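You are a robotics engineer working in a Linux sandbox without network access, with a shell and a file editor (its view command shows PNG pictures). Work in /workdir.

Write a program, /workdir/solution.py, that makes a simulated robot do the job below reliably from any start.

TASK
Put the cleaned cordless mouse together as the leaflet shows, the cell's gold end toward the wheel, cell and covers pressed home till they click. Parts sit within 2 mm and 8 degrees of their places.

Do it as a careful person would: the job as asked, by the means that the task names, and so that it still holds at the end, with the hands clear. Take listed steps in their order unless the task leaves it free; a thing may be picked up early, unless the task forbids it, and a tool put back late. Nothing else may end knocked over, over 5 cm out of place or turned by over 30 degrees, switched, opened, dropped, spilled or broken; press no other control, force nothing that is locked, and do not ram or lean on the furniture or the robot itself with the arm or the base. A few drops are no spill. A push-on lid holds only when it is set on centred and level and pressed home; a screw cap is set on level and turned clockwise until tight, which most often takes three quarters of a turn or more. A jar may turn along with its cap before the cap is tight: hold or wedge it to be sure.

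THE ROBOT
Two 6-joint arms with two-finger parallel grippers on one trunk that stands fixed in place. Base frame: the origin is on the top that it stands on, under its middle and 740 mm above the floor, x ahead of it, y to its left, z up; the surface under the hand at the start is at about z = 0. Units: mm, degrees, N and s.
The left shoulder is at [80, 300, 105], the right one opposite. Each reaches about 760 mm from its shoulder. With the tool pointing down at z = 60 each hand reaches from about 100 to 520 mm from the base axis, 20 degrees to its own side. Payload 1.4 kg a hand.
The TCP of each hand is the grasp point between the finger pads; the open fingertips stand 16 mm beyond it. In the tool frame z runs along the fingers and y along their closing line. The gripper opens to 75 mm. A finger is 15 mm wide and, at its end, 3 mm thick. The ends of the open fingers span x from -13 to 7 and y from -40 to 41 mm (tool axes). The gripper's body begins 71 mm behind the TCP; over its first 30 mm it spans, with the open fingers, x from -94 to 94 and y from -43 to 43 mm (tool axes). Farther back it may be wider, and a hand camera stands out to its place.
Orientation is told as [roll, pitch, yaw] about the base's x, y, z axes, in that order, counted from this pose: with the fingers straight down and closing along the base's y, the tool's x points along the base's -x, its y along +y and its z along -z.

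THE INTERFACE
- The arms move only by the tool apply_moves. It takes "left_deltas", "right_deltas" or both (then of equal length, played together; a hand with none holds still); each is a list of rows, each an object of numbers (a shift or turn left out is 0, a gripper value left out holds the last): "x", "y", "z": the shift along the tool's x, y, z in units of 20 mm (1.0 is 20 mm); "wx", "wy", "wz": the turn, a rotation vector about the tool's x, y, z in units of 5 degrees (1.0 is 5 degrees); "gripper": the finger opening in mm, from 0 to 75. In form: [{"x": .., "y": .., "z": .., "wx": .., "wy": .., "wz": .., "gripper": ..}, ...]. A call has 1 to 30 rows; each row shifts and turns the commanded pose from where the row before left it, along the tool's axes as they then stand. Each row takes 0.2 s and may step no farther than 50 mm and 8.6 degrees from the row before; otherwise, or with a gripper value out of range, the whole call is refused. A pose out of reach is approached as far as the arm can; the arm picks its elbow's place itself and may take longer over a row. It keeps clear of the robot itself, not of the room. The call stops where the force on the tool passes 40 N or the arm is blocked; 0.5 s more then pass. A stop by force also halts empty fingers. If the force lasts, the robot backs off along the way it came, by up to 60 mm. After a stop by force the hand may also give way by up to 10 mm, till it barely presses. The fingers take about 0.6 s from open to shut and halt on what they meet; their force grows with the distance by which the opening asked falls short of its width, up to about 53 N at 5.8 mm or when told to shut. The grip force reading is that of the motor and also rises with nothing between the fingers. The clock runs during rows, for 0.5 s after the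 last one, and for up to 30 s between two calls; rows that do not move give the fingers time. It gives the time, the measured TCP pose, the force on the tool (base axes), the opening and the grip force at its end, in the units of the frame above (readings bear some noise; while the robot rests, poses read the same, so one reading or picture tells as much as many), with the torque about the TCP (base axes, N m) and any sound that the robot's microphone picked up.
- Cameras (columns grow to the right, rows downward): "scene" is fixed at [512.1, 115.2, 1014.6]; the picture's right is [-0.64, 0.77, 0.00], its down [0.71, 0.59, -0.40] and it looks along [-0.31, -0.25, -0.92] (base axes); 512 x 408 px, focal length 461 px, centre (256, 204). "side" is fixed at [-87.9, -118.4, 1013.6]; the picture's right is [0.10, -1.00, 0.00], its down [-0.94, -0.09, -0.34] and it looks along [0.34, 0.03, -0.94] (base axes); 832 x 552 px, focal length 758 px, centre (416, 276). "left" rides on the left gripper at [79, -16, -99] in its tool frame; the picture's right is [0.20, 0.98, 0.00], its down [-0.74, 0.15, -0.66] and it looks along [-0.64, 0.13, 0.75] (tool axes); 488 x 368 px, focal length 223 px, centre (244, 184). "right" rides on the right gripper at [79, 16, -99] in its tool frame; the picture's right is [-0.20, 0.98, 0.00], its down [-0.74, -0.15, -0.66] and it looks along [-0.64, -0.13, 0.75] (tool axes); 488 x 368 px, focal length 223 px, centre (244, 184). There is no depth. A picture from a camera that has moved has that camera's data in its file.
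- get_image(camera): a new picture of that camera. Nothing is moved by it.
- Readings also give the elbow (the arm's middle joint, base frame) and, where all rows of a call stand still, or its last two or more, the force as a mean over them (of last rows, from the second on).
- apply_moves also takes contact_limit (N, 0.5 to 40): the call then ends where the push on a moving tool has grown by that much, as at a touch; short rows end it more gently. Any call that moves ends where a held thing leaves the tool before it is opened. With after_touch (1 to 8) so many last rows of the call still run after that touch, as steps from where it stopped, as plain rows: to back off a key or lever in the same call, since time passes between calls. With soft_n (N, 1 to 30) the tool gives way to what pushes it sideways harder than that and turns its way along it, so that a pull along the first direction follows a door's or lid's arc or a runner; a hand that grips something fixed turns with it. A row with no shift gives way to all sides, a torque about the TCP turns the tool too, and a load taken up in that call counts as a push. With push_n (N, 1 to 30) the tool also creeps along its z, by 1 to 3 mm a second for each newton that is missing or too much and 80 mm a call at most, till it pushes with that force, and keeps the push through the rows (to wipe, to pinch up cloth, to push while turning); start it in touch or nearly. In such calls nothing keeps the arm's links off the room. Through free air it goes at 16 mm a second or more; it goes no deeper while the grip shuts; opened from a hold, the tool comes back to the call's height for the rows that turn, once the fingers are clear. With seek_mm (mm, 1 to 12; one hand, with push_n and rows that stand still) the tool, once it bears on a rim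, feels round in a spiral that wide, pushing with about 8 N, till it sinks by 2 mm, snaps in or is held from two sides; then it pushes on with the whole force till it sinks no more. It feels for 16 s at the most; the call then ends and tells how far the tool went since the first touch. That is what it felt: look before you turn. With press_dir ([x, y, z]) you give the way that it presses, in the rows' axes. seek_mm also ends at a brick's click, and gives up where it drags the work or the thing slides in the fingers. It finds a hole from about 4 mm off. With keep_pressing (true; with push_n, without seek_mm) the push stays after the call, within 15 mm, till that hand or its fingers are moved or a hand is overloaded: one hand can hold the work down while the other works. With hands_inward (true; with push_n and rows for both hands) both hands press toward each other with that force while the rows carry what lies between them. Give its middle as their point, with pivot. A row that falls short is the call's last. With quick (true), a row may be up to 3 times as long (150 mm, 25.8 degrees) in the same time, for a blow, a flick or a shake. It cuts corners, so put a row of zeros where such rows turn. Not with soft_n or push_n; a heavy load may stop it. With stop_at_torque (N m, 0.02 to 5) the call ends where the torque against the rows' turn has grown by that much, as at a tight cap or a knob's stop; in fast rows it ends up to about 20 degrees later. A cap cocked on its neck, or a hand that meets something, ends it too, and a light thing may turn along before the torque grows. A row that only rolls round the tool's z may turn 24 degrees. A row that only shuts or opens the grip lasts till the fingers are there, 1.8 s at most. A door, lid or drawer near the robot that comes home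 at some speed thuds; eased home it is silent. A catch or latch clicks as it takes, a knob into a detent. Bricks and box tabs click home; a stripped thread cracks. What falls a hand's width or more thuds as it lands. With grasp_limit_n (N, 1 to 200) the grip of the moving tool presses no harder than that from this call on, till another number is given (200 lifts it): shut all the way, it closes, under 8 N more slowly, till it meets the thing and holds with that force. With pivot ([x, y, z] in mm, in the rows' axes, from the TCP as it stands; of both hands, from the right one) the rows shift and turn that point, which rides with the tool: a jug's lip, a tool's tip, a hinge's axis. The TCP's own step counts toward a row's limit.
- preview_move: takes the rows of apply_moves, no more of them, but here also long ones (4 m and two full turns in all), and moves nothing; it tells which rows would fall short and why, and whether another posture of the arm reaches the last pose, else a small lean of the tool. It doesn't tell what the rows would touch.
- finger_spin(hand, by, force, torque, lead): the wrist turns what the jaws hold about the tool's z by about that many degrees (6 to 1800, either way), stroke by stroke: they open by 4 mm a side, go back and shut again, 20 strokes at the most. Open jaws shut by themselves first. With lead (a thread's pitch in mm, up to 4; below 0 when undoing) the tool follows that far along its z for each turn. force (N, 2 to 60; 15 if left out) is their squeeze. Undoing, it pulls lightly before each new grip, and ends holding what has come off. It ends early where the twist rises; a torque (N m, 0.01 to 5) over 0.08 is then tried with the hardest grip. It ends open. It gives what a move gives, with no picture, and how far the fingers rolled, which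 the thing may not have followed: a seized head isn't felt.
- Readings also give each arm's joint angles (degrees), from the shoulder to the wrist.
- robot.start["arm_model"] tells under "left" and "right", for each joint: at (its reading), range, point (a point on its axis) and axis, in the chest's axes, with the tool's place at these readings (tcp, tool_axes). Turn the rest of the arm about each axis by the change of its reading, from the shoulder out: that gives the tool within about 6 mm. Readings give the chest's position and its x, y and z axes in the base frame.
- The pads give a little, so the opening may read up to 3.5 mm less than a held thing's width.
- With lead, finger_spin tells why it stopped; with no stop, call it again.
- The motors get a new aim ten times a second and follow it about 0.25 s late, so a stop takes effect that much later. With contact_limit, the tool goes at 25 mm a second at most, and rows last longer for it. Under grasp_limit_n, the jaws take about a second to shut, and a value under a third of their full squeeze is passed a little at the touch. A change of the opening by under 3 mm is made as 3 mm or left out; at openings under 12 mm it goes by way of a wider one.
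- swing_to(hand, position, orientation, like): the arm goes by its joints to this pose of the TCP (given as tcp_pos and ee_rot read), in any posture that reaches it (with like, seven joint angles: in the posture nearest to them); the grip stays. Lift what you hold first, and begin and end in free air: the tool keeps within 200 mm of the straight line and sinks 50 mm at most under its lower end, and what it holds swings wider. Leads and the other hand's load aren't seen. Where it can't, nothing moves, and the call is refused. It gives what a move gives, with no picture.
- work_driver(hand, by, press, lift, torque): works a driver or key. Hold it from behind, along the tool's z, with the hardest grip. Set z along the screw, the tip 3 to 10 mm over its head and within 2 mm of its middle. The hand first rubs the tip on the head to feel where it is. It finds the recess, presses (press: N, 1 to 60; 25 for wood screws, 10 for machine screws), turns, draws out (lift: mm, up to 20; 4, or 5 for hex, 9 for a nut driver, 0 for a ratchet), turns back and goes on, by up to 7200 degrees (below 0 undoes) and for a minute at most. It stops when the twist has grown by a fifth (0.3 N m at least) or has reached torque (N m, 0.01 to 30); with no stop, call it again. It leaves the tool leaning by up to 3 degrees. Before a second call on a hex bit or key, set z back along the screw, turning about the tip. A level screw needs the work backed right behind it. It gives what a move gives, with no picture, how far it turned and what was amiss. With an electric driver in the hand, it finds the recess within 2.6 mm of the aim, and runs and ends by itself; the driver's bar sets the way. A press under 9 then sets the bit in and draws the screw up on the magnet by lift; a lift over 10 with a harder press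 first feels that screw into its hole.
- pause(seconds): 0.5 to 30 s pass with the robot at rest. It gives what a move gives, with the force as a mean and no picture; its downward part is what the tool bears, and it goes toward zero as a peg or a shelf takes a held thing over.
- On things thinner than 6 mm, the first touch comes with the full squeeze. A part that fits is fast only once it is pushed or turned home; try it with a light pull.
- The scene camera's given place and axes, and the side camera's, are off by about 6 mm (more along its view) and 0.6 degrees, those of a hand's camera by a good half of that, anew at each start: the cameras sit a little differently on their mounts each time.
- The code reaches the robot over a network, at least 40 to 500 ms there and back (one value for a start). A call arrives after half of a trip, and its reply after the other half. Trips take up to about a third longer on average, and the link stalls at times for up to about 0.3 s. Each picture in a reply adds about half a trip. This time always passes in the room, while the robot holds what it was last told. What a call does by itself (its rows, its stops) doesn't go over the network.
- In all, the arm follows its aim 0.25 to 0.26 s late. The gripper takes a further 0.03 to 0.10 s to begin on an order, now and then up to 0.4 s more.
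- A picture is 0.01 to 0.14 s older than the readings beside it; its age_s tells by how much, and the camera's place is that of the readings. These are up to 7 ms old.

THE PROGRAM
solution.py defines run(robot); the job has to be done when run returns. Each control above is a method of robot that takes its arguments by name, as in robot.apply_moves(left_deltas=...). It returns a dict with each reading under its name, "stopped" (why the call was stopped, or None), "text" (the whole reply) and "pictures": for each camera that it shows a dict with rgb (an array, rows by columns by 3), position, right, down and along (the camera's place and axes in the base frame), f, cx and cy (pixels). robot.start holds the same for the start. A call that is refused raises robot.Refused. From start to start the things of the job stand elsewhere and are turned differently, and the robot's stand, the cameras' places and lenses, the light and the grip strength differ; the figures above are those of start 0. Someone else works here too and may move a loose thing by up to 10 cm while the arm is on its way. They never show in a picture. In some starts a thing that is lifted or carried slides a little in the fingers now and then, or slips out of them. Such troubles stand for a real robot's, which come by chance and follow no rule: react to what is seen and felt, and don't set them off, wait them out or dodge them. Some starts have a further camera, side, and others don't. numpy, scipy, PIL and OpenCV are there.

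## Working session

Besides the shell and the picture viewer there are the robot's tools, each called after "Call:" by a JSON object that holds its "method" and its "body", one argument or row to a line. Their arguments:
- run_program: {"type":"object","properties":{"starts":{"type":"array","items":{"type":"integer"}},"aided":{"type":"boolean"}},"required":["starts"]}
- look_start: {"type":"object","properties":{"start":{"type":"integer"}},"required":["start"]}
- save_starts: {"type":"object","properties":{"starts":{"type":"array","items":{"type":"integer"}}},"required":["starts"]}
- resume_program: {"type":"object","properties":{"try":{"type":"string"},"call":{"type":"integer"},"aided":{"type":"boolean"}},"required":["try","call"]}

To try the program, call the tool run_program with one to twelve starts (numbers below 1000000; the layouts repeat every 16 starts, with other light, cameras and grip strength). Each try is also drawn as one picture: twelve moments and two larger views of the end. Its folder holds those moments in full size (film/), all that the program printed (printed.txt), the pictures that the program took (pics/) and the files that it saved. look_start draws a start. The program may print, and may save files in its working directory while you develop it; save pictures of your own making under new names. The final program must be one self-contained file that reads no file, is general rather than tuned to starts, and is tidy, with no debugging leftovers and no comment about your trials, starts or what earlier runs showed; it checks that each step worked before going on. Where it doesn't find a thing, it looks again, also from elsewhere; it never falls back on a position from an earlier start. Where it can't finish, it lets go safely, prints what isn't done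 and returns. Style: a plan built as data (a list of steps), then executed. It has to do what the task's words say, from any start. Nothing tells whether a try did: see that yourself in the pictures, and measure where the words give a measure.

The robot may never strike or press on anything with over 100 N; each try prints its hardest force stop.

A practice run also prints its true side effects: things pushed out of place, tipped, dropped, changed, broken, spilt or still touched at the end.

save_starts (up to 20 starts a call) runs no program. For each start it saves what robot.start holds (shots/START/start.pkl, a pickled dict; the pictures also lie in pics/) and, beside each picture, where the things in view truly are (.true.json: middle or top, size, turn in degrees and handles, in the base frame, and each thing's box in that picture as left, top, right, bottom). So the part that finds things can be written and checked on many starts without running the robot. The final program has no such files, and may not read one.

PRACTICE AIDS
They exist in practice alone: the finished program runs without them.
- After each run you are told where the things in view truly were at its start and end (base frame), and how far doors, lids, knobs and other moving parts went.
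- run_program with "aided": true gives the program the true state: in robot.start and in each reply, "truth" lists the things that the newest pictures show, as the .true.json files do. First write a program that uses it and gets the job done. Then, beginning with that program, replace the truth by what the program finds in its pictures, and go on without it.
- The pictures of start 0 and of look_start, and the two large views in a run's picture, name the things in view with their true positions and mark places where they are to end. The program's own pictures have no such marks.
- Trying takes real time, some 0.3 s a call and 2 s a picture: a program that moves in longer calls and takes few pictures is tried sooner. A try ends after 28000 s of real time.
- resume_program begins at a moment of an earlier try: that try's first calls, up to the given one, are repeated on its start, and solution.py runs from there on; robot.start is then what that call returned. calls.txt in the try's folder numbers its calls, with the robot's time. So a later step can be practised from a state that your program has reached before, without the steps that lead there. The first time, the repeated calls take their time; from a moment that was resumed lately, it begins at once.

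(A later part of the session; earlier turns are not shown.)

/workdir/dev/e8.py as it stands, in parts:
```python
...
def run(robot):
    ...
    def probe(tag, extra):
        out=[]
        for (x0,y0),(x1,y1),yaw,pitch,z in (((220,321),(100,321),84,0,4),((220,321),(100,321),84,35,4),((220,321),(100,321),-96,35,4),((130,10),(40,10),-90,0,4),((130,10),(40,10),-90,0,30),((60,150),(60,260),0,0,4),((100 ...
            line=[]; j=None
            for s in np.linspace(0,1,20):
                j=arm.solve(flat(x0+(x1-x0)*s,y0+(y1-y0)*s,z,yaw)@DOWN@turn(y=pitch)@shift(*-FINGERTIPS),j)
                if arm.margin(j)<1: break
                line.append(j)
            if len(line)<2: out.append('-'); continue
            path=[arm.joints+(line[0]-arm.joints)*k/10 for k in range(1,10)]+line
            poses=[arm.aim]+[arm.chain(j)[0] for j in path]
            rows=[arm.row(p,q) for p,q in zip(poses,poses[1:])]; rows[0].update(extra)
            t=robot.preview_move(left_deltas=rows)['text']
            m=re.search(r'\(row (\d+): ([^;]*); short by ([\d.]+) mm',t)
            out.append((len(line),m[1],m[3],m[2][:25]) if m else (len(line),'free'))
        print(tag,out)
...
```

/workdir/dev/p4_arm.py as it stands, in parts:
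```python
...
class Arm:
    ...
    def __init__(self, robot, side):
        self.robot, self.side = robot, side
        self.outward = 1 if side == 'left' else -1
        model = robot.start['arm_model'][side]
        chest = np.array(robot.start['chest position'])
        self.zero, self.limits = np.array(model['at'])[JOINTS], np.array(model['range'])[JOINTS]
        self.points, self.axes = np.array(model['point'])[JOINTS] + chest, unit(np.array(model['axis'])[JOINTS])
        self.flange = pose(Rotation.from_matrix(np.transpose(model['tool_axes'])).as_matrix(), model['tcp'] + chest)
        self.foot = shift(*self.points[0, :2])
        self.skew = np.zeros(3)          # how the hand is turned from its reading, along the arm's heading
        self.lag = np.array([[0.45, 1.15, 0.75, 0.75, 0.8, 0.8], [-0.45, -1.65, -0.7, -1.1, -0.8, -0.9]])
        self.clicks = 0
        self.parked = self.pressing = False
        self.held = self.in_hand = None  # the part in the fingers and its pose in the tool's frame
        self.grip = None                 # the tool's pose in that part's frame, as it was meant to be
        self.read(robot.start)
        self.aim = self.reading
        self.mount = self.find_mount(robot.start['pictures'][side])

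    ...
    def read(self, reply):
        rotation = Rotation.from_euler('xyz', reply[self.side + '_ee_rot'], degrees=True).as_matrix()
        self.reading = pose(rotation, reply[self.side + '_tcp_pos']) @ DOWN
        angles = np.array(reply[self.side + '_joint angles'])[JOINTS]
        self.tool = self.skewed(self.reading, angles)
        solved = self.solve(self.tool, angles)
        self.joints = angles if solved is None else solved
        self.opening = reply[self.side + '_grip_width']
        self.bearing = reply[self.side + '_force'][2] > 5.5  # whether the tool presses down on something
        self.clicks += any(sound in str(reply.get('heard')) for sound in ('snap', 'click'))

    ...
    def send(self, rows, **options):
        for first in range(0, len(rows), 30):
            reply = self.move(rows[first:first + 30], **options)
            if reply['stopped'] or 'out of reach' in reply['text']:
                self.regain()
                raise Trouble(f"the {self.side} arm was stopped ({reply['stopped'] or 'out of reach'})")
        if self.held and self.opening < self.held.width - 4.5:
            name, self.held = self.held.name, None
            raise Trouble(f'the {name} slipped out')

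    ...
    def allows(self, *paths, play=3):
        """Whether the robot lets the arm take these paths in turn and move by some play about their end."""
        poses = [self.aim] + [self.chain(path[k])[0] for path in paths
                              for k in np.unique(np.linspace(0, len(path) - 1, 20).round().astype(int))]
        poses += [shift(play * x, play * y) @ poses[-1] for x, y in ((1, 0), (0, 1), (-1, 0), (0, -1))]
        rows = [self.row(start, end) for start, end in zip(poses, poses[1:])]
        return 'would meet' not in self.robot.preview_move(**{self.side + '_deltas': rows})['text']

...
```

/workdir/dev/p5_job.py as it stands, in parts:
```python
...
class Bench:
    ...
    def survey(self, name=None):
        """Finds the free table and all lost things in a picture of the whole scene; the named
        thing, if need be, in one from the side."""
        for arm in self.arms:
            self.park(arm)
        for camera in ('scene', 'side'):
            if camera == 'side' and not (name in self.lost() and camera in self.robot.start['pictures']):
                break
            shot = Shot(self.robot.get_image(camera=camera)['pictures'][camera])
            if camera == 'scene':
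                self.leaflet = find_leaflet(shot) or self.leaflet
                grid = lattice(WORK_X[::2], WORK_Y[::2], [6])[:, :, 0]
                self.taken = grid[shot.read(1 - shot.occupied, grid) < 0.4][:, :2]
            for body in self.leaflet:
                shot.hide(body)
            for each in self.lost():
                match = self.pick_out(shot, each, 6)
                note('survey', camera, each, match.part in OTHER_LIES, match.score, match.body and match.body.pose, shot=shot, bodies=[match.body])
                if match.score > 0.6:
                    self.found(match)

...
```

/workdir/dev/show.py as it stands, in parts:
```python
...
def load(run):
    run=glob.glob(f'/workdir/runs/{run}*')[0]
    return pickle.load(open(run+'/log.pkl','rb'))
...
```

```bash
cd /workdir/dev; cat > calls.py <<'EOF'
"""calls.py RUN first last : readings"""
import sys
from show import *
L=load(sys.argv[1])
print('limits',np.array(L[0]['arm_model']['left']['range']).ravel())
for i in range(int(sys.argv[2]),int(sys.argv[3])+1):
    name,kw,r=L[1][i-1]
    if name=='get_image': print(i,'img'); continue
    if isinstance(r,tuple): print(i,name,r); continue
    if name=='preview_move': print(i,'preview',r['text'][:200].replace('\n',' ')); continue
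    side='left' if 'left_deltas' in kw or kw.get('hand')=='left' else 'right'
    rows=kw.get(side+'_deltas',[])
    print(i,name[:5],side[0],len(rows),'t%.0f'%r['time'],np.array(r[side+'_tcp_pos']),np.array(r[side+'_ee_rot']),'J',np.array(r[side+'_joint angles'])[[0,1,3,4,5,6]],'F',np.array(r[side+'_force']),'g',r[side+'_grip_width'],r.get('heard') or '',r['stopped'] or '', 'OOR' if 'out of reach' in r['text'] else '')
EOF
python3 calls.py 017_start112 76 120; sed -n 135,400p ../runs/017_start112/notes.txt | cut -c1-150 | grep -v watch | head -60
```

```text
limits [-148.  173.  -88.  118.    0.    0.    2.  175.  -88.   88.    2.  178. -118.  118.]
76 apply l 4 t194 [378.2 192.   51.8] [ -1.5   5.4 -24.4] J [19.  30.6 83.5 71.4 89.  -5.4] F [ 1.2 -0.2 -0.9] g 15.2   
77 apply l 4 t196 [379.5 191.5  51.5] [ -1.6   5.1 -24.3] J [18.9 30.7 83.4 71.2 88.9 -5.4] F [ 0.4 -0.8 -0.4] g 15.2   
78 img
79 apply l 6 t199 [379.2 192.2  42.7] [ -1.6   4.9 -24.2] J [18.8 30.8 85.2 69.  88.9 -5.4] F [ 1.  -0.2  1.2] g 15.2   
80 img
81 apply l 4 t202 [379.2 193.   42.1] [ -1.4   5.1 -24.2] J [18.8 30.9 85.2 69.1 89.1 -5.4] F [-1.5  1.   0.1] g 15.2   
82 img
83 apply l 4 t205 [379.2 193.7  40.4] [ -1.    5.4 -24.2] J [18.8 31.2 85.2 69.1 89.5 -5.4] F [-0.4  0.5 -0.4] g 15.2   
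84 apply l 4 t206 [379.  193.3  40.4] [ -1.2   5.3 -24.5] J [18.9 31.1 85.3 69.  89.4 -5.6] F [-0.4  0.5  0.2] g 15.2   
85 apply l 4 t208 [379.2 193.7  40.3] [ -0.9   5.3 -24.2] J [18.9 31.1 85.3 68.9 89.6 -5.3] F [ 1.2 -0.4 -0.1] g 15.2   
86 apply l 4 t210 [379.2 193.7  40.4] [ -1.    5.4 -24.4] J [18.9 31.1 85.3 69.  89.5 -5.5] F [0.9 0.4 0.5] g 15.2   
87 apply l 4 t212 [379.1 193.5  40.4] [ -1.    5.3 -24.6] J [18.9 31.1 85.3 69.  89.5 -5.7] F [0.8 0.2 0. ] g 15.2   
88 apply l 4 t213 [379.2 193.7  40.4] [ -1.1   5.3 -25.2] J [19.  31.1 85.3 69.  89.5 -6.2] F [1.3 0.1 1.5] g 15.2   
89 apply l 4 t215 [379.2 193.7  40.3] [ -0.8   5.3 -24.4] J [19.  31.1 85.4 68.9 89.7 -5.4] F [ 0.6 -1.2  0. ] g 15.2   
90 img
91 apply l 4 t218 [379.6 193.2  40.2] [ -0.9   5.2 -23.7] J [18.9 31.1 85.3 68.8 89.5 -4.8] F [-0.3  0.4 -0.4] g 15.2   
92 apply l 4 t220 [379.2 192.6  40.7] [ -1.4   5.1 -24.5] J [18.9 31.1 85.4 68.8 89.1 -5.6] F [ 1.  -0.7 -1.4] g 15.2   
93 apply l 4 t221 [379.5 193.   40.9] [ -1.4   5.  -24.7] J [18.9 31.  85.4 68.8 89.2 -5.8] F [ 2.2 -1.9 -0.8] g 15.2   
94 apply l 4 t223 [379.6 193.   40.9] [ -1.3   5.1 -24.5] J [18.8 31.  85.3 68.8 89.2 -5.6] F [ 1.3 -0.1 -1.1] g 15.2   
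95 apply l 4 t224 [379.5 193.4  40.8] [ -1.3   5.1 -24.4] J [18.8 31.  85.3 68.8 89.2 -5.6] F [ 1.  -1.1  0.1] g 15.2   
96 apply l 4 t226 [379.6 192.8  41.8] [ -1.3   4.9 -23.8] J [18.8 30.8 85.4 68.8 89.1 -5. ] F [ 2.1 -0.3 -0.4] g 15.2   
97 apply l 4 t228 [379.8 193.   41.7] [ -1.2   4.9 -23.9] J [18.8 30.8 85.4 68.8 89.2 -5.1] F [ 0.2 -0.4  0.9] g 15.2   
98 img
99 apply l 4 t230 [379.7 193.2  41.7] [ -1.3   5.  -24.3] J [18.8 30.9 85.3 68.9 89.2 -5.5] F [-0.9  0.3  0.4] g 15.2   
100 apply l 4 t232 [379.6 192.8  41.5] [ -1.3   4.9 -24.3] J [18.8 30.9 85.4 68.8 89.2 -5.4] F [1.5 0.1 0.5] g 15.2   
101 apply l 4 t234 [379.7 193.1  41.5] [ -1.3   4.9 -24.5] J [18.8 30.8 85.4 68.8 89.2 -5.6] F [0.2 0.4 0. ] g 15.2   
102 apply l 4 t236 [379.7 193.   41.5] [ -1.3   4.9 -24.2] J [18.8 30.8 85.4 68.8 89.2 -5.4] F [ 0.7  0.1 -0.2] g 15.2   
103 apply l 4 t237 [379.7 193.2  41.5] [ -1.3   4.9 -24.4] J [18.8 30.8 85.4 68.8 89.2 -5.5] F [ 0.8 -0.9 -1.3] g 15.2   
104 apply l 4 t239 [379.6 192.9  41.5] [ -1.3   4.9 -24.2] J [18.8 30.8 85.4 68.8 89.2 -5.4] F [-0.2  0.3  0.2] g 15.2   
105 apply l 4 t241 [379.7 193.1  41.6] [ -1.3   4.9 -24.5] J [18.8 30.8 85.4 68.8 89.2 -5.7] F [-0.7 -0.5 -0.5] g 15.2   
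106 img
107 apply l 4 t244 [379.7 193.   41.5] [ -1.3   4.9 -24.3] J [18.8 30.8 85.4 68.8 89.2 -5.5] F [1.9 0.6 0.9] g 15.2   
108 apply l 4 t245 [379.7 193.   41.6] [ -1.3   4.9 -24.3] J [18.8 30.8 85.4 68.8 89.2 -5.4] F [ 0.9 -0.5 -0.3] g 15.2   
109 apply l 4 t247 [379.6 192.9  41.6] [ -1.3   4.9 -23.8] J [18.8 30.8 85.4 68.8 89.2 -5. ] F [ 0.6 -0.3 -0.3] g 15.2   
110 apply l 4 t249 [379.6 193.   41.6] [ -1.2   4.9 -24. ] J [18.8 30.8 85.4 68.8 89.2 -5.1] F [ 0.3 -0.3  0.2] g 15.2   
111 apply l 4 t250 [379.7 193.2  41.6] [ -1.2   4.9 -23.8] J [18.7 30.8 85.4 68.8 89.2 -5. ] F [ 1.  -0.3 -0.1] g 15.2   
112 apply l 4 t252 [379.5 192.8  41.6] [ -1.2   4.9 -23.3] J [18.8 30.8 85.4 68.8 89.2 -4.6] F [ 0.  -0.3 -0.8] g 15.2   
113 apply l 4 t254 [379.5 192.7  41.6] [ -1.2   4.9 -23.5] J [18.8 30.8 85.4 68.7 89.2 -4.7] F [ 0.2 -0.8  0.3] g 15.2   
114 img
115 apply l 12 t258 [381.  192.4  32.6] [ -1.1   4.1 -23.5] J [18.8 30.8 87.3 66.1 89.2 -4.7] F [ 0.7 -0.4  7.1] g 15.2   
116 apply l 2 t259 [381.  192.3  32.7] [ -1.1   4.  -23.5] J [18.8 30.8 87.3 66.  89.2 -4.7] F [ 0.9 -0.4  3.1] g 15.2   
117 img
118 apply l 8 t263 [380.7 192.3  53.5] [ -1.1   3.7 -23.5] J [18.8 29.4 84.5 69.8 89.2 -4.7] F [ 0.1 -0.2 -2.1] g 15.2   
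119 img
120 img
232 down 0 [-0.5 -0.1 0.7 0.2 -0.1 1.0]
235 examine wheel (0.79 0.78) [-0.5 0.1 0.0 -0.2 1.2 0.4] 0.78 0.68
235 bring cell 41.74 29.55
238 go to cell left -1 0 0 41.74
239 spot cell False 0.71 0.65 <206.2 -46.5 -3.7 yaw -156.8 tilt 0.3>
240 near [6.8 3.4 -48.2 0.4 0.1 12.4]
242 track cell 0.63 0.56 [-2.9 1.4 4.5 0.4 0.0 0.5]
242 near [3.1 1.1 3.4 -0.1 0.1 0.6]
242 near [3.1 1.1 -15.5 -0.1 0.1 0.6]
246 track cell 0.61 0.49 [2.0 0.3 1.6 0.3 -0.0 0.0]
246 near [-1.0 -0.3 0.6 -0.4 0.6 0.5]
247 TROUBLE the fingers do not get to the cell
247 bring cell 101.11 40.61
249 go to cell left -1 0 0 101.11
250 spot cell False 0.71 0.66 <207.2 -47.9 -2.7 yaw -155.8 tilt 0.4>
251 near [2.3 -2.0 -44.3 0.0 0.0 1.1]
253 track cell 0.63 0.62 [-2.6 0.6 1.6 0.1 -0.0 0.0]
253 near [2.7 0.5 1.4 -0.2 0.1 0.3]
253 near [2.7 0.5 -17.5 -0.2 0.1 0.3]
257 track cell 0.60 0.48 [0.8 0.9 0.9 -0.0 -0.0 0.1]
257 near [-0.0 -1.2 1.2 0.0 0.3 0.3]
258 TROUBLE the fingers do not get to the cell
258 bring cell 162.65 53.00
265 go to cell right 1 0 0 0.00
266 spot cell False 0.79 0.69 <200.5 -55.6 10.1 yaw -167.5 tilt 0.4>
267 near [-6.1 -7.4 -31.7 -0.5 -0.5 -11.8]
269 track cell 0.79 0.63 [-1.2 2.8 1.9 0.1 -0.0 -0.3]
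269 near [0.2 -0.4 3.1 0.2 0.2 -0.4]
269 near [0.2 -0.4 -15.8 0.2 0.2 -0.4]
271 track cell 0.74 0.55 [0.6 0.8 1.3 -0.2 0.0 -0.0]
271 near [-0.5 0.3 1.7 0.4 -0.1 0.1]
273 track cell 0.75 0.58 [0.0 0.1 0.7 -0.4 0.0 0.2]
273 near [-0.8 -0.2 -0.4 0.1 0.2 0.5]
274 gripped 12.90 [3.4 -1.7 -0.2]
276 feel 0.77 0.65 [0.6 -0.1 0.0 -0.9 -0.0 0.9]
278 set down cell <230.0 0.0 7.2 yaw 120.0 tilt 0.0>
282 bring cell 82.34 53.00
288 go to cell left -1 10 0 82.34
289 spot cell False 0.80 0.77 <232.2 20.8 2.4 yaw 131.0 tilt 0.6>
290 near [3.7 20.2 -38.8 -0.4 0.2 10.9]
292 track cell 0.70 0.60 [-2.9 -2.2 -2.6 -0.1 -0.0 0.9]
292 near [5.0 -1.7 -1.8 -0.6 -0.3 1.0]
294 track cell 0.70 0.64 [-0.0 -0.3 3.1 0.2 -0.0 -0.3]
294 near [0.5 0.9 2.4 0.4 0.4 -0.1]
294 near [0.5 0.9 -16.6 0.4 0.4 -0.1]
298 track cell 0.62 0.56 [-0.0 -0.1 1.3 0.1 -0.0 0.1]
298 near [0.9 0.5 1.2 0.2 0.1 0.2]
299 gripped 13.30 [2.1 -4.8 10.4]
301 feel 0.68 0.75 [-0.1 -0.0 0.5 0.1 -0.0 0.1]
305 spot mouse False 0.83 0.87 <351.7 211.0 4.7 yaw -103.2 tilt 0.9>
306 feel 0.71 0.64 [-0.0 -0.4 -0.2 2.8 -0.0 -0.3]
306 station 17 [1.0 9.7 -21.0 0.6 3.8 1.0]
311 station 17 [2.4 -1.4 1.2 1.0 1.6 0.8]
313 station 17 [0.5 -0.5 1.2 0.7 0.6 -0.1]
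316 down 0 [-0.1 -0.3 3.3 -1.0 -0.5 -0.0]
319 clicked 9
322 examine cell (0.81 0.81) [-0.3 -0.2 0.7 0.8 -0.9 0.3] 0.81 0.69
322 bring button cover inf 0.00
328 go to button cover right 1 0 0 1.50
329 spot button cover False 0.77 0.82 <239.7 -215.7 0.3 yaw 116.8 tilt 2.1>
```

```bash
cd /workdir/dev; python3 calls.py 017_start112 241 258 | cut -c1-150; python3 calls.py 017_start112 295 299| cut -c1-150; python3 calls.py 017_start121 85 104| cut -c1-150; sed -n '/go to cell/,/gripped/p' ../runs/017_start121/notes.txt; python3 show.py 017_start112 239,242,246,298 70 400 4 raw
```

```text
limits [-148.  173.  -88.  118.    0.    0.    2.  175.  -88.   88.    2.  178. -118.  118.]
241 apply l 13 t511 [206.6 -48.4  27.6] [ -1.9   4.7 -77.5] J [67.8 41.  72.1 71.9 89.  -9.6] F [ 0.4 -0.6  1.5] g 31.1   
242 img
243 apply l 7 t514 [207.6 -48.2  18.6] [ -2.2   4.8 -77. ] J [67.5 41.5 73.3 70.3 88.6 -9.5] F [ 0.6 -1.7  7.5] g 31.1   
244 apply l 2 t515 [206.9 -48.   19.3] [ -2.3   4.7 -77.2] J [67.6 41.4 73.3 70.3 88.5 -9.6] F [-1.   0.5  0.8] g 31.1   
245 apply l 4 t517 [209.  -48.1  21.8] [ -1.3   4.8 -77.3] J [67.7 41.4 72.8 70.8 89.5 -9.6] F [-0.2  2.8 -0.9] g 31.1   
246 img
247 apply l 12 t521 [209.  -47.3  63.6] [ -1.5   5.5 -77.4] J [67.7 40.9 64.2 80.6 89.5 -9.7] F [-0.2  0.2 -1.4] g 31.1   
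248 preview every row is in reach
249 apply l 13 t526 [205.5 -47.1  71.8] [ -2.    4.9 -77.4] J [67.9 39.8 64.1 81.3 88.8 -9.5] F [ 2.  -3.9  1.2] g 31.1   
250 img
251 preview every row is in reach
252 apply l 12 t530 [207.7 -49.   27.7] [ -1.8   5.  -76.6] J [67.7 41.5 71.3 72.5 89.  -8.9] F [-0.1 -0.7  2.2] g 31.1   
253 img
254 apply l 7 t533 [208.3 -47.6  18.6] [ -2.3   5.  -76.4] J [67.3 41.7 73.  70.5 88.5 -9. ] F [-0.4 -2.7  8.7] g 31.1   
255 apply l 2 t534 [207.7 -47.6  19.2] [ -2.4   4.9 -76.4] J [67.3 41.6 73.1 70.6 88.4 -9. ] F [ 0.2 -0.2  1.4] g 31.1   
256 apply l 4 t536 [210.1 -48.4  20.4] [ -1.7   4.7 -76.4] J [67.3 41.5 72.8 70.5 89.  -9. ] F [-1.2  2.8 -1.1] g 31.1   
257 img
258 apply l 12 t540 [209.4 -48.4  65. ] [ -1.8   4.5 -76.5] J [67.4 40.1 65.1 79.6 88.9 -9.1] F [ 0.2 -0.1 -2. ] g 31.1   
limits [-148.  173.  -88.  118.    0.    0.    2.  175.  -88.   88.    2.  178. -118.  118.]
295 apply l 7 t634 [233.9  21.5  15.2] [  -5.6    9.5 -149.7] J [ 69.8  24.2 103.3  59.8  98.3 -79. ] F [-2.1 -0.3  4. ] g 31.1   
296 apply l 4 t635 [233.6  20.8  15.5] [  -5.3    9.4 -149.7] J [ 69.8  24.  103.4  59.6  98.3 -78.9] F [-0.6  0.5 -0.6] g 31.1   
297 apply l 4 t637 [234.4  19.2  14.9] [  -5.     9.2 -149.7] J [ 69.7  24.1 103.3  59.2  98.1 -79.1] F [-0.5 -0.2  1.3] g 31.1   
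298 img
299 apply l 4 t640 [235.1  18.6  15. ] [  -4.9    9.  -149.7] J [ 69.6  24.1 103.2  59.1  98.  -79.3] F [-1.1 -0.6 -0.5] g 13.3   
limits [-148.  173.  -88.  118.    0.    0.    2.  175.  -88.   88.    2.  178. -118.  118.]
85 apply l 10 t182 [348.9 301.3  43.5] [ -2.4  20.5 115.4] J [-20.2   0.9 129.2  45.5  69.8  96.4] F [2.1 1.4 0.3] g 31.0   
86 img
87 apply l 8 t185 [346.9 300.1  23.7] [ -1.8  20.5 114.8] J [-20.2   3.4 131.6  41.3  69.7  95.6] F [-1.7  4.   9.6] g 31.4   
88 apply l 2 t186 [346.8 300.6  24.4] [ -1.9  20.5 114.9] J [-20.2   3.3 131.5  41.4  69.8  95.6] F [-0.7  0.9  3. ] g 31.4   
89 apply l 4 t188 [349.3 300.1  25.5] [ -2.4  21.  114.7] J [-20.3   3.3 131.5  41.   69.3  95.6] F [ 0.7  0.4 -0.3] g 31.0   
90 img
91 apply l 12 t192 [349.3 300.3  71.9] [ -2.7  21.  114.6] J [-20.2  -1.7 124.8  52.2  69.3  95.7] F [-0.6 -0.2 -1.4] g 31.0   
92 preview every row is in reach
93 apply l 14 t196 [347.9 300.3  71.5] [ -1.6  11.2 115.9] J [-14.8  -1.8 121.5  56.5  79.3 101.6] F [0.  0.9 1. ] g 31.0   
94 img
95 preview every row is in reach
96 apply l 11 t200 [346.7 298.9  30.9] [ -1.6  11.  115.6] J [-14.4   1.4 128.1  46.7  79.5 101.6] F [0.1 0.6 1.7] g 31.0   
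97 img
98 apply l 6 t203 [348.9 299.2  37.4] [ -1.9  10.6 114.8] J [-14.1   1.1 126.6  48.3  80.  101.2] F [-0.4 -0.1 -2. ] g 31.0   
99 img
100 apply l 7 t206 [348.  297.8  21.3] [ -1.6  10.2 115.1] J [-13.7   2.7 128.8  44.8  80.3 101.8] F [-1.2  2.2  7. ] g 31.4   
101 apply l 2 t207 [348.  298.6  22.1] [ -1.6  10.3 115.2] J [-13.9   2.7 128.8  45.   80.2 101.7] F [0.7 0.1 3.1] g 31.4   
102 apply l 4 t208 [350.3 297.6  24. ] [ -1.8  11.6 115.1] J [-14.3   2.7 128.7  44.6  79.  101.4] F [-0.1 -0.6 -0.8] g 31.0   
103 img
104 apply l 4 t211 [351.4 298.3  27.7] [ -2.9  11.3 114.9] J [-14.1   1.8 128.6  44.6  79.5 101.5] F [ 0.8  0.7 -0.7] g 31.0   
82 go to cell left -1 19 0 12.33
83 spot cell False 0.86 0.91 <348.9 300.0 11.7 yaw 20.2 tilt 2.9>
84 near [-10.8 -6.2 -28.9 1.7 0.0 1.3]
86 track cell 0.83 0.79 [-0.5 -0.0 -3.2 -0.2 -0.0 -0.6]
86 near [-0.6 -1.4 -4.1 -0.2 0.3 -0.7]
86 near [-0.6 -1.4 -23.1 -0.2 0.3 -0.7]
90 track cell 0.76 0.79 [0.7 0.7 -0.3 0.1 0.0 0.0]
90 near [-0.6 0.6 0.1 0.4 0.4 0.0]
91 TROUBLE the fingers do not get to the cell
91 bring cell 65.01 6.00
93 go to cell left -1 10 0 65.01
94 spot cell False 0.84 0.87 <348.7 297.9 2.4 yaw 19.9 tilt 1.7>
95 near [0.7 -2.1 -38.3 0.6 -0.1 -0.5]
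97 track cell 0.74 0.75 [0.5 1.3 3.7 0.0 0.0 -0.1]
97 near [1.8 0.7 5.9 0.4 -0.2 -0.2]
99 track cell 0.77 0.76 [0.3 -2.0 2.3 0.3 -0.0 -0.1]
99 near [0.7 -1.5 1.7 0.1 0.0 0.5]
99 near [0.7 -1.5 -17.3 0.1 0.0 0.5]
103 track cell 0.69 0.78 [1.7 0.2 4.2 -0.2 0.0 0.1]
103 near [0.8 0.9 3.8 1.0 0.2 0.2]
105 track cell 0.71 0.78 [-0.3 -0.8 0.1 -0.5 -0.0 -0.2]
105 near [-0.4 -0.7 0.2 0.0 1.1 0.0]
106 gripped 12.80 [0.6 2.0 -5.9]
```

View /workdir/w/a.png

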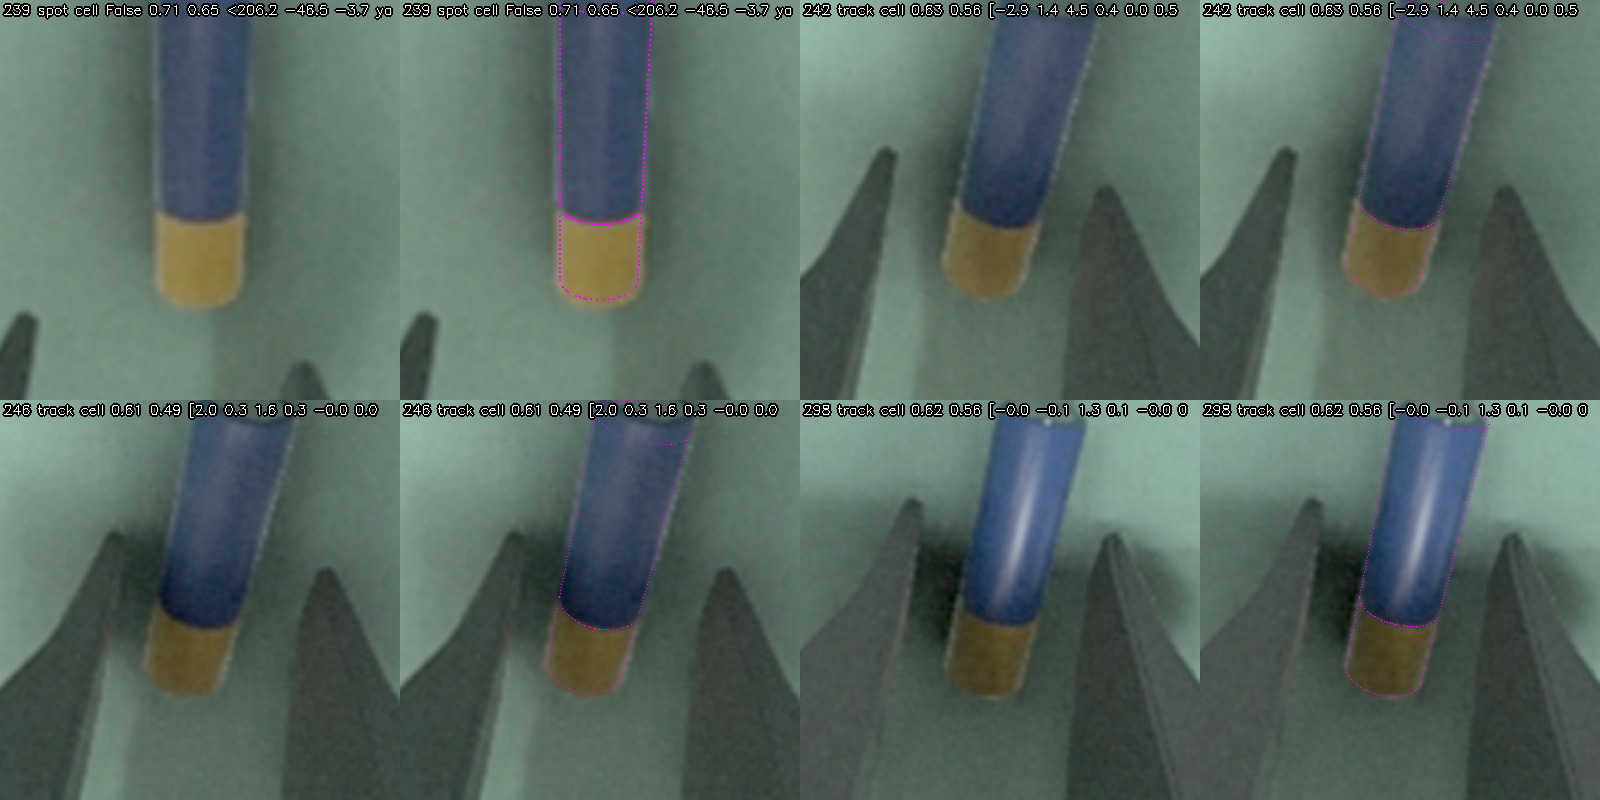

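```bash
cd /workdir/runs; sed -n '/go to palm/,$p' 017_start113/notes.txt | cut -c1-160 | head -75
```

```text
172 go to palm cover right -1 0 0 40.00
173 spot palm cover False 0.90 0.95 <171.0 -168.2 1.5 yaw -126.4 tilt 1.5>
174 near [-1.5 4.0 -21.9 -1.0 0.5 -0.7]
176 track palm cover 0.86 0.94 [0.4 -1.2 -0.1 0.2 0.0 0.3]
176 near [-0.7 1.2 1.3 0.2 -0.8 0.5]
176 near [-0.7 1.2 -28.8 0.2 -0.8 0.5]
178 track palm cover 0.84 0.85 [0.0 -0.0 -0.5 0.9 0.0 0.3]
178 near [-0.9 1.0 0.4 -0.2 -1.0 0.7]
179 gripped 53.40 [-0.4 -0.1 -0.3]
181 feel 0.84 0.82 [0.1 -0.0 0.3 0.9 0.4 0.6]
184 spot mouse False 0.71 0.79 <190.4 27.8 2.0 yaw -74.5 tilt 1.4>
185 feel 0.84 0.86 [-0.1 0.1 -0.3 0.1 0.1 -0.1]
185 station 33 [-3.7 1.2 -11.1 0.6 1.2 0.5]
187 watch (0.87 0.82) [0.1 0.0 1.0 0.2 0.1 -0.3] [-0.0 -0.1 0.3 -0.1 0.1 -0.2]
187 station 33 [-0.3 0.9 -0.2 0.1 -0.3 -0.2]
189 watch (0.74 0.86) [0.0 0.4 -0.1 0.1 -0.0 -0.3] [-0.0 -0.0 0.1 0.1 0.1 0.3]
189 station 9 [3.3 2.8 -0.7 0.0 -0.3 -0.7]
193 watch (0.78 0.76) [-0.2 0.0 0.5 0.3 0.1 0.3] [0.0 -0.0 -0.0 -0.1 -0.1 -0.2]
193 station 9 [0.0 -0.3 0.7 -0.1 0.3 0.2]
196 watch (0.76 0.75) [-0.4 0.0 0.3 -0.2 0.0 -0.2] [0.0 0.2 -0.1 0.6 0.0 0.3]
196 down 0 [-0.2 -0.9 3.2 1.2 0.5 0.3]
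200 watch (0.79 0.75) [0.3 0.5 0.0 -0.2 0.1 0.0] [0.1 0.1 -0.2 0.5 -0.3 -0.0]
200 down 9 [-0.1 -0.3 1.9 1.9 0.0 0.2]
204 watch (0.73 0.78) [0.3 0.1 -0.1 -0.3 0.1 -0.1] [0.0 -0.2 0.6 -1.6 -0.2 -0.0]
204 down 17 [0.1 0.0 0.3 0.5 -0.0 0.2]
208 watch (0.65 0.42) [0.3 1.2 -1.0 -0.2 -0.1 -0.1] [-0.1 -0.1 0.3 -0.8 0.2 1.0]
209 feel 0.79 0.64 [-0.1 -1.8 5.6 -3.1 -1.3 -3.0]
209 TROUBLE the palm cover has slid in the fingers
214 set down palm cover <250.0 0.0 0.0 yaw -117.2 tilt 0.0>
218 bring palm cover 42.51 0.00
225 go to palm cover left -1 0 0 42.51
226 spot palm cover False 0.74 0.65 <247.7 -9.9 5.9 yaw -115.2 tilt 2.6>
227 near [3.7 -7.1 -22.1 1.7 1.3 2.1]
229 track palm cover 0.80 0.71 [0.7 -1.3 0.3 1.0 -0.5 0.5]
229 near [-1.8 0.9 -0.3 -0.8 -0.4 0.7]
229 near [-1.8 0.9 -30.4 -0.8 -0.4 0.7]
231 track palm cover 0.79 0.63 [0.8 -0.9 0.0 0.2 0.2 0.7]
231 near [-1.9 -0.1 0.4 0.1 -0.3 0.9]
232 gripped 53.40 [5.3 -0.5 -2.8]
234 feel 0.71 0.53 [-1.0 -0.4 1.1 0.6 0.9 -1.1]
237 spot mouse False 0.49 0.12 <266.7 30.9 15.8 yaw 46.3 tilt 0.8>
239 spot mouse False 0.51 0.20 <75.0 236.8 11.3 yaw -178.2 tilt 0.3>
242 survey scene mouse False 0.44 <178.8 494.7 0.4 yaw 145.9 tilt 0.0>
243 survey side mouse False 0.46 <401.8 510.9 4.0 yaw 146.8 tilt 1.2>
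243 TROUBLE the mouse was not found
246 survey scene mouse False 0.43 <179.0 488.0 -0.2 yaw 148.9 tilt 0.2>
248 set down palm cover <230.0 0.0 0.0 yaw -76.1 tilt 0.0>
256 survey scene mouse False 0.42 <53.0 289.2 0.4 yaw -150.6 tilt 0.6>
257 survey side mouse False 0.46 <343.1 -41.5 -2.1 yaw 105.4 tilt 0.5>
257 TROUBLE the mouse was not found
258 survey scene mouse False 0.42 <65.1 310.1 -0.7 yaw 106.5 tilt 0.8>
259 survey side mouse False 0.46 <346.3 -41.3 -1.6 yaw 106.8 tilt 1.2>
259 TROUBLE the mouse was not found
260 survey scene mouse False 0.41 <65.1 310.1 -0.3 yaw 106.3 tilt 0.7>
261 survey side mouse False 0.46 <350.2 -41.4 -1.6 yaw 102.8 tilt 0.6>
261 TROUBLE the mouse was not found
262 survey scene mouse False 0.42 <66.3 307.6 0.5 yaw 118.3 tilt 0.2>
263 survey side mouse False 0.46 <347.8 -41.0 -1.2 yaw 104.2 tilt 0.5>
263 TROUBLE the mouse was not found
264 survey scene mouse False 0.41 <48.7 296.1 -0.6 yaw -140.2 tilt 0.5>
265 survey side mouse False 0.46 <347.3 -40.7 -1.1 yaw 104.9 tilt 0.1>
265 TROUBLE the mouse was not found
265 cpu 188.60
```

View /workdir/runs/017_start113/film.png

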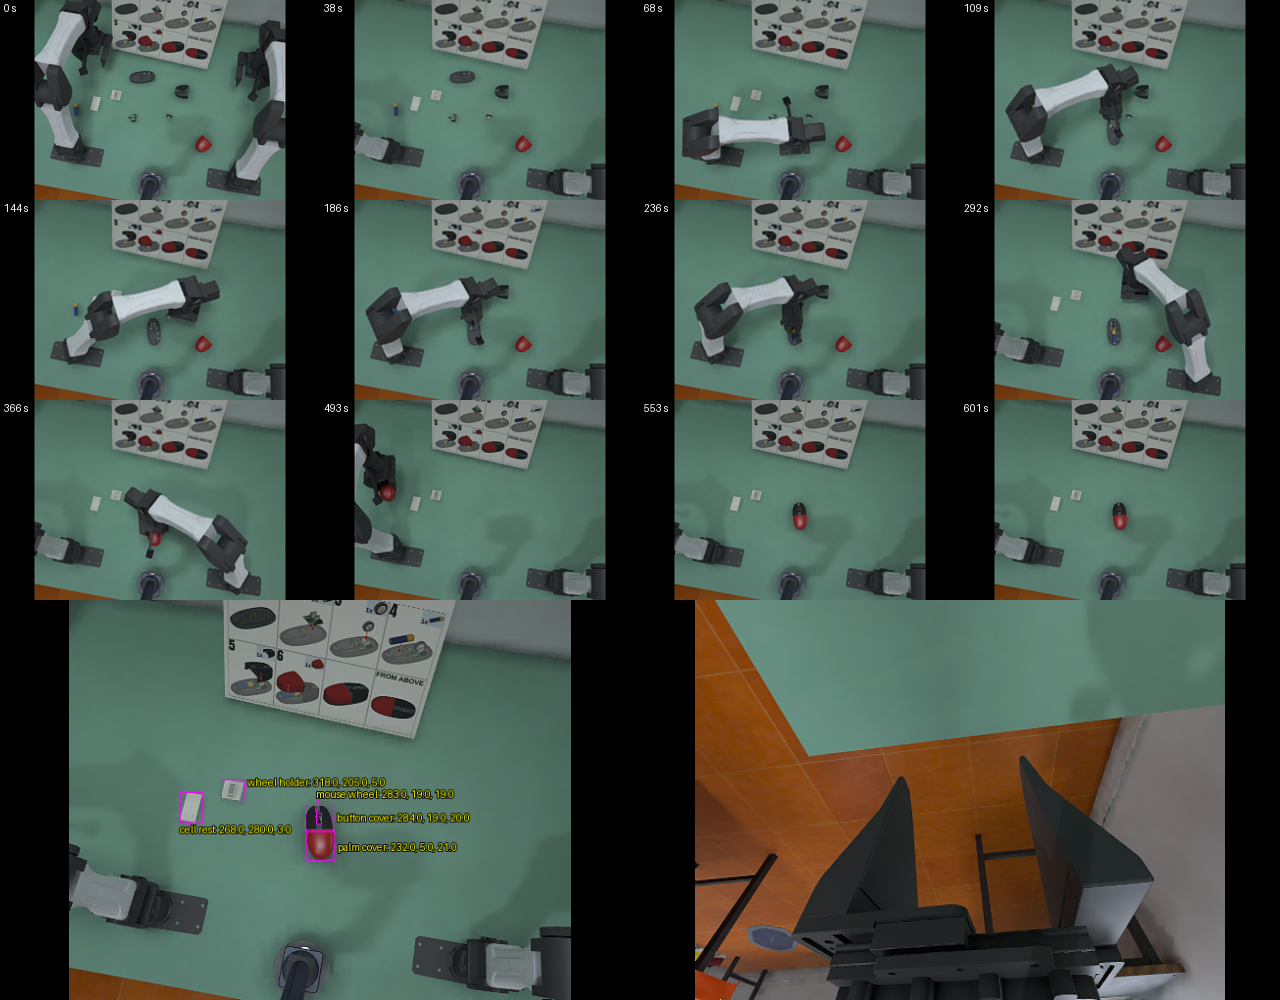

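```bash
cd /workdir/runs; tail -22 017_start116/notes.txt | cut -c1-160; echo; sed -n '/examine wheel/,$p' 017_start122/notes.txt | cut -c1-160 | head -8; cd ../dev; python3 calls.py 017_start122 94 104 | cut -c1-260; python3 calls.py 017_start116 152 159 | cut -c1-260
```

```text
145 watch (0.82 0.56) [-0.5 0.2 0.2 0.3 -0.1 0.5] [-0.0 -0.0 -0.0 0.5 0.0 -0.1]
145 down 0 [-0.7 0.8 2.9 0.3 0.2 -0.5]
148 clicked 9
151 examine cell (0.66 0.71) [0.4 1.4 -2.7 2.0 0.2 -0.1] 0.73 0.53
151 bring button cover 25.69 9.21
154 go to button cover left -1 -10 0 25.69
155 spot button cover False 0.64 0.65 <388.2 -106.2 2.3 yaw 133.9 tilt 0.7>
155 bring button cover inf 7.05
159 TROUBLE no hand reaches the button cover
159 bring button cover inf 19.05
159 TROUBLE no hand reaches the button cover
159 bring button cover inf 19.05
159 TROUBLE no hand reaches the button cover
159 bring button cover inf 19.05
159 TROUBLE no hand reaches the button cover
159 bring button cover inf 19.05
159 TROUBLE no hand reaches the button cover
159 bring button cover inf 19.05
159 TROUBLE no hand reaches the button cover
159 bring button cover inf 19.05
159 TROUBLE no hand reaches the button cover
159 cpu 63.58

93 examine wheel (0.84 0.83) [-0.3 -0.1 -0.5 -0.2 0.3 0.9] 0.88 0.85
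93 bring cell inf 0.00
102 TROUBLE the left arm was stopped (out of reach)
102 bring cell inf 0.00
110 TROUBLE the left arm was stopped (out of reach)
110 bring cell inf 0.00
118 TROUBLE the left arm was stopped (out of reach)
118 bring cell inf 0.00
limits [-148.  173.  -88.  118.    0.    0.    2.  175.  -88.   88.    2.  178. -118.  118.]
94 apply l 4 t221 [184.9  56.4  81.2] [-0.3 10.2 16.7] J [ 48.8   7.4 109.2  67.4  80.6  65.2] F [-0.2 -0.6 -1.8] g 37.0   
95 preview left hand would fall short: row 17, 18, 19, 20, 21, 22, 23, 24, 25, 26, 27, 28, 29 (row 17: the arm would meet the robot's body; short by 3.0 mm and 0.0 degrees; no clear posture reaches the last pose
96 preview left hand would fall short: row 19, 20, 21, 22, 23, 24, 25, 26, 27, 28, 29 (row 19: the arm would meet the robot's body; short by 11.0 mm and 0.0 degrees; no clear posture reaches the last pose from h
97 preview left hand would fall short: row 18, 19, 20, 21, 22, 23, 24, 25, 26, 27, 28, 29 (row 18: the arm would meet the robot's body; short by 4.0 mm and 0.0 degrees; no clear posture reaches the last pose fro
98 preview every row is in reach
99 apply l 29 t227 [145.5 338.8  89.5] [ 0.1  9.3 64.3] J [-41.3 -23.4 133.5  78.5  86.5  22.7] F [ 1.5 -0.4  0.8] g 37.0   OOR
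100 apply l 5 t228 [141.8 335.4 100.3] [ 0.7 10.7 64.3] J [-41.2 -23.4 131.5  82.   86.4  22.7] F [ 0.2 -0.8 -1.4] g 37.0   OOR
101 swing l 0 t230 [141.4 334.6 100.6] [ 0.7 10.9 64.3] J [-41.2 -23.4 131.5  82.2  86.3  22.7] F [ 0.   0.6 -0.2] g 37.0   
102 pause r 0 t231 [  75.8 -529.2  122.4] [ -0.4  -1.4 -84.4] J [-85.5  -0.9 105.8  73.7  90.4  -1.1] F [-0.2 -0.9 -0.1] g 75.1   
103 preview left hand would fall short: row 15, 16, 19, 20, 21, 22 (row 15: the arm would meet the robot's body; short by 5.0 mm and 0.0 degrees; no clear posture reaches the last pose from here; it does with the
104 preview left hand would fall short: row 18, 19, 20, 21, 22, 23, 24, 25, 26, 27, 28, 29 (row 18: the arm would meet the robot's body; short by 4.0 mm and 0.0 degrees; no clear posture reaches the last pose fro
limits [-148.  173.  -88.  118.    0.    0.    2.  175.  -88.   88.    2.  178. -118.  118.]
152 apply l 4 t329 [234.4 -29.8  66.5] [  0.3   1.4 -91.4] J [ 65.5  33.4  74.8  72.9  90.9 -25.9] F [ 0.7 -0.1 -1.9] g 70.8   
153 preview every row is in reach
154 apply l 19 t334 [324.2 -50.7  80.9] [   0.4   -9.1 -121.8] J [ 55.1  39.4  60.5  76.1  81.8 -66.3] F [ 1.9 -4.1  0.6] g 70.8   
155 img
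156 preview every row is in reach
157 apply l 30 t347 [326.  466.4 124.5] [-0.7 -3.3  3. ] J [-29.6  15.3  86.8  75.3  87.9 -26.5] F [3.4 1.8 1.5] g 70.8   
158 apply l 21 t352 [ 79.  530.7 123.4] [ 1.5 -1.1 84.8] J [-84.3  -0.2 105.   74.1  91.5   0.6] F [0.5 2.1 0.4] g 70.8   
159 img
```

```bash
cd /workdir/runs; sed -n '/go to palm/,$p' 017_start120/notes.txt | cut -c1-140 | grep -v -E "watch|near" | head -120
```

```text
211 go to palm cover right 1 0 0 2.00
212 spot palm cover False 0.72 0.55 <301.6 -152.9 4.6 yaw 134.2 tilt 3.3>
215 track palm cover 0.78 0.51 [2.5 -2.5 -1.3 -0.1 -0.9 -0.3]
218 track palm cover 0.72 0.34 [0.5 0.2 0.7 -0.8 0.3 -0.7]
219 gripped 53.20 [-4.2 3.9 0.3]
221 feel 0.69 0.57 [-0.8 -3.4 -2.6 4.8 0.1 0.5]
224 spot mouse False 0.76 0.78 <212.3 -24.7 0.8 yaw 90.4 tilt 3.6>
225 feel 0.79 0.80 [-0.4 -2.6 -1.6 -1.7 2.4 -1.5]
225 TROUBLE the palm cover has slid in the fingers
230 set down palm cover <230.0 60.0 0.0 yaw 49.7 tilt 0.0>
234 bring palm cover 8.53 0.00
241 go to palm cover left 1 0 0 8.53
242 spot palm cover False 0.83 0.85 <235.0 58.6 -0.5 yaw 52.2 tilt 0.6>
245 track palm cover 0.81 0.79 [2.1 0.5 0.8 0.2 0.2 0.4]
248 track palm cover 0.76 0.62 [-1.5 1.3 1.6 -0.2 -0.8 -0.1]
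250 track palm cover 0.78 0.55 [-0.9 0.4 0.6 -0.1 0.5 -0.1]
251 gripped 52.90 [2.1 -1.4 -2.6]
253 feel 0.78 0.74 [-0.4 -0.5 0.1 0.4 0.5 -0.7]
256 spot mouse False 0.70 0.66 <212.5 -48.8 3.6 yaw 89.6 tilt 0.5>
257 feel 0.41 0.27 [-0.1 7.2 13.1 -71.1 -0.5 1.9]
257 TROUBLE the palm cover lies badly in the fingers
262 set down palm cover <230.0 40.0 0.0 yaw 90.7 tilt 0.0>
266 bring palm cover 42.33 25.00
269 go to palm cover left 1 -10 0 42.33
270 spot palm cover False 0.64 0.51 <237.7 43.5 11.7 yaw -92.5 tilt 1.7>
270 bring palm cover 44.73 25.00
278 go to palm cover right 1 10 0 44.73
279 spot palm cover False 0.71 0.69 <243.1 44.6 19.4 yaw -80.7 tilt 4.6>
279 bring palm cover 47.01 25.00
286 go to palm cover left -1 0 0 47.01
287 spot palm cover False 0.62 0.44 <235.9 44.3 12.6 yaw -85.0 tilt 2.1>
290 track palm cover 0.73 0.51 [0.8 -0.4 1.0 1.2 -0.5 0.3]
292 track palm cover 0.70 0.65 [-0.4 3.0 -1.4 4.5 2.4 -2.0]
296 track palm cover 0.71 0.63 [-0.9 1.3 -2.0 0.9 -0.3 0.0]
299 track palm cover 0.70 0.44 [0.5 -2.1 -0.2 0.3 -0.3 0.7]
300 gripped 53.00 [-4.2 3.7 -3.7]
302 feel 0.66 0.57 [0.8 1.4 1.8 1.3 -1.6 0.2]
306 spot mouse False 0.72 0.89 <209.4 -47.0 2.8 yaw 89.9 tilt 5.1>
307 feel 0.65 0.59 [0.4 0.1 -0.2 0.1 -1.5 0.6]
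307 station 33 [4.3 -1.3 -8.9 -0.7 4.5 -0.6]
312 station 33 [2.7 0.1 0.5 1.0 -1.1 -0.1]
314 station 33 [1.1 0.2 -0.6 0.9 -0.1 0.3]
316 station 9 [-1.2 -2.8 -15.8 1.3 -0.2 1.1]
326 station 9 [-1.3 -1.5 -17.1 1.7 0.5 -0.3]
336 station 9 [-0.5 0.1 -17.4 1.6 -0.2 -0.4]
346 station 9 [0.3 0.7 -18.2 2.0 0.7 -1.1]
356 station 9 [-0.0 1.0 -17.8 2.1 0.4 0.7]
366 station 9 [0.9 0.0 -19.2 0.9 0.7 -0.3]
370 station 9 [-1.4 -0.8 -18.4 1.2 0.4 -0.5]
383 feel 0.60 0.54 [-0.0 0.1 -0.2 0.1 -0.0 -0.0]
383 station 33 [0.6 -1.6 -2.8 0.9 -0.7 0.5]
387 station 33 [-0.6 0.2 -0.3 1.1 -0.5 0.3]
389 station 9 [-2.6 -4.2 -17.0 1.2 -0.8 0.1]
399 station 9 [-0.5 -0.5 -17.9 1.9 0.9 0.7]
409 station 9 [-0.8 0.2 -18.0 1.2 0.4 -0.8]
418 station 9 [-0.5 0.8 -18.2 1.4 0.2 -0.1]
428 station 9 [-0.5 -0.2 -18.7 1.5 0.7 -0.5]
438 station 9 [-0.6 0.4 -17.9 2.1 -0.5 -1.0]
448 station 9 [-0.2 0.9 -19.6 1.7 0.6 0.4]
461 feel 0.59 0.54 [-1.3 8.9 -8.0 55.5 1.0 -0.3]
461 TROUBLE the palm cover has slid in the fingers
468 set down palm cover <230.0 40.0 0.0 yaw 88.8 tilt 0.0>
472 bring palm cover 42.36 25.02
476 go to palm cover left 1 -10 0 42.36
477 spot palm cover False 0.66 0.45 <234.2 35.1 10.6 yaw -13.5 tilt 1.2>
477 bring palm cover 42.36 25.02
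480 go to palm cover left 1 -10 0 42.36
481 spot palm cover False 0.64 0.59 <244.1 42.0 5.7 yaw 91.4 tilt 4.6>
481 bring palm cover 42.64 25.30
484 go to palm cover left 1 -10 0 42.64
485 spot palm cover False 0.68 0.44 <230.2 42.1 25.7 yaw 85.4 tilt 5.1>
488 track palm cover 0.66 0.32 [0.5 -0.4 -1.6 -0.3 0.4 2.4]
491 track palm cover 0.60 0.32 [-0.7 0.8 -4.5 -0.1 -0.5 0.6]
493 track palm cover 0.60 0.33 [-0.1 -1.7 -1.4 -0.7 -0.8 0.4]
494 gripped 52.90 [7.0 -2.5 0.2]
498 TROUBLE the left arm was stopped (stopped in row 7 (left hand): the held thing left the tool; the commanded pose is now the measured one
501 survey scene palm cover False 0.76 <247.6 25.5 -0.3 yaw 89.2 tilt 0.8>
501 bring palm cover 79.68 37.00
504 go to palm cover right 1 -10 0 79.68
505 spot palm cover False 0.65 0.38 <231.8 37.8 11.3 yaw -23.6 tilt 1.1>
507 spot palm cover False 0.67 0.41 <233.4 36.7 23.1 yaw -18.6 tilt 1.2>
507 bring palm cover 88.50 37.00
514 go to palm cover left 1 0 0 88.50
515 spot palm cover False 0.64 0.58 <243.6 40.6 5.9 yaw 92.5 tilt 0.9>
515 bring palm cover 68.33 37.00
521 go to palm cover right 1 -10 0 68.33
522 spot palm cover False 0.67 0.44 <226.4 38.0 18.1 yaw -20.3 tilt 0.6>
522 bring palm cover 89.54 37.00
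528 go to palm cover left 1 0 0 89.54
529 spot palm cover False 0.61 0.49 <245.7 41.0 6.4 yaw 92.0 tilt 3.5>
529 bring palm cover 68.33 37.00
535 go to palm cover right 1 -10 0 68.33
536 spot palm cover False 0.67 0.43 <226.6 38.0 16.7 yaw -19.9 tilt 1.4>
536 bring palm cover 89.54 37.00
542 go to palm cover left 1 0 0 89.54
543 spot palm cover False 0.60 0.47 <245.2 41.1 6.7 yaw 91.9 tilt 3.0>
543 TROUBLE there is no grip in which the palm cover can be fitted
543 bring palm cover 68.33 37.00
549 go to palm cover right 1 -10 0 68.33
550 spot palm cover False 0.67 0.41 <226.7 38.2 16.7 yaw -20.0 tilt 1.0>
550 bring palm cover 96.28 37.00
556 go to palm cover left -1 10 0 96.28
557 spot palm cover False 0.81 0.80 <242.2 42.0 7.0 yaw 89.4 tilt 2.0>
557 bring palm cover 68.33 37.00
563 go to palm cover right 1 -10 0 68.33
564 spot palm cover False 0.66 0.40 <227.0 38.4 16.1 yaw -20.1 tilt 0.7>
564 bring palm cover 95.51 37.00
570 go to palm cover left -1 10 0 95.51
571 spot palm cover False 0.81 0.81 <244.4 42.8 7.4 yaw 90.2 tilt 1.6>
571 bring palm cover 68.33 37.00
577 go to palm cover right 1 -10 0 68.33
578 spot palm cover False 0.65 0.36 <230.3 39.6 9.2 yaw -21.7 tilt 0.5>
580 spot palm cover False 0.66 0.39 <232.8 37.9 21.0 yaw -18.6 tilt 0.5>
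584 survey scene palm cover False 0.76 <247.6 25.6 -0.3 yaw 89.3 tilt 0.8>
584 bring palm cover 79.60 37.00
587 go to palm cover right 1 -10 0 79.60
588 spot palm cover False 0.66 0.42 <231.3 37.6 12.4 yaw -21.9 tilt 1.2>
588 TROUBLE there is no grip in which the palm cover can be fitted
588 bring palm cover 93.00 54.00
594 go to palm cover left -1 10 0 93.00
```

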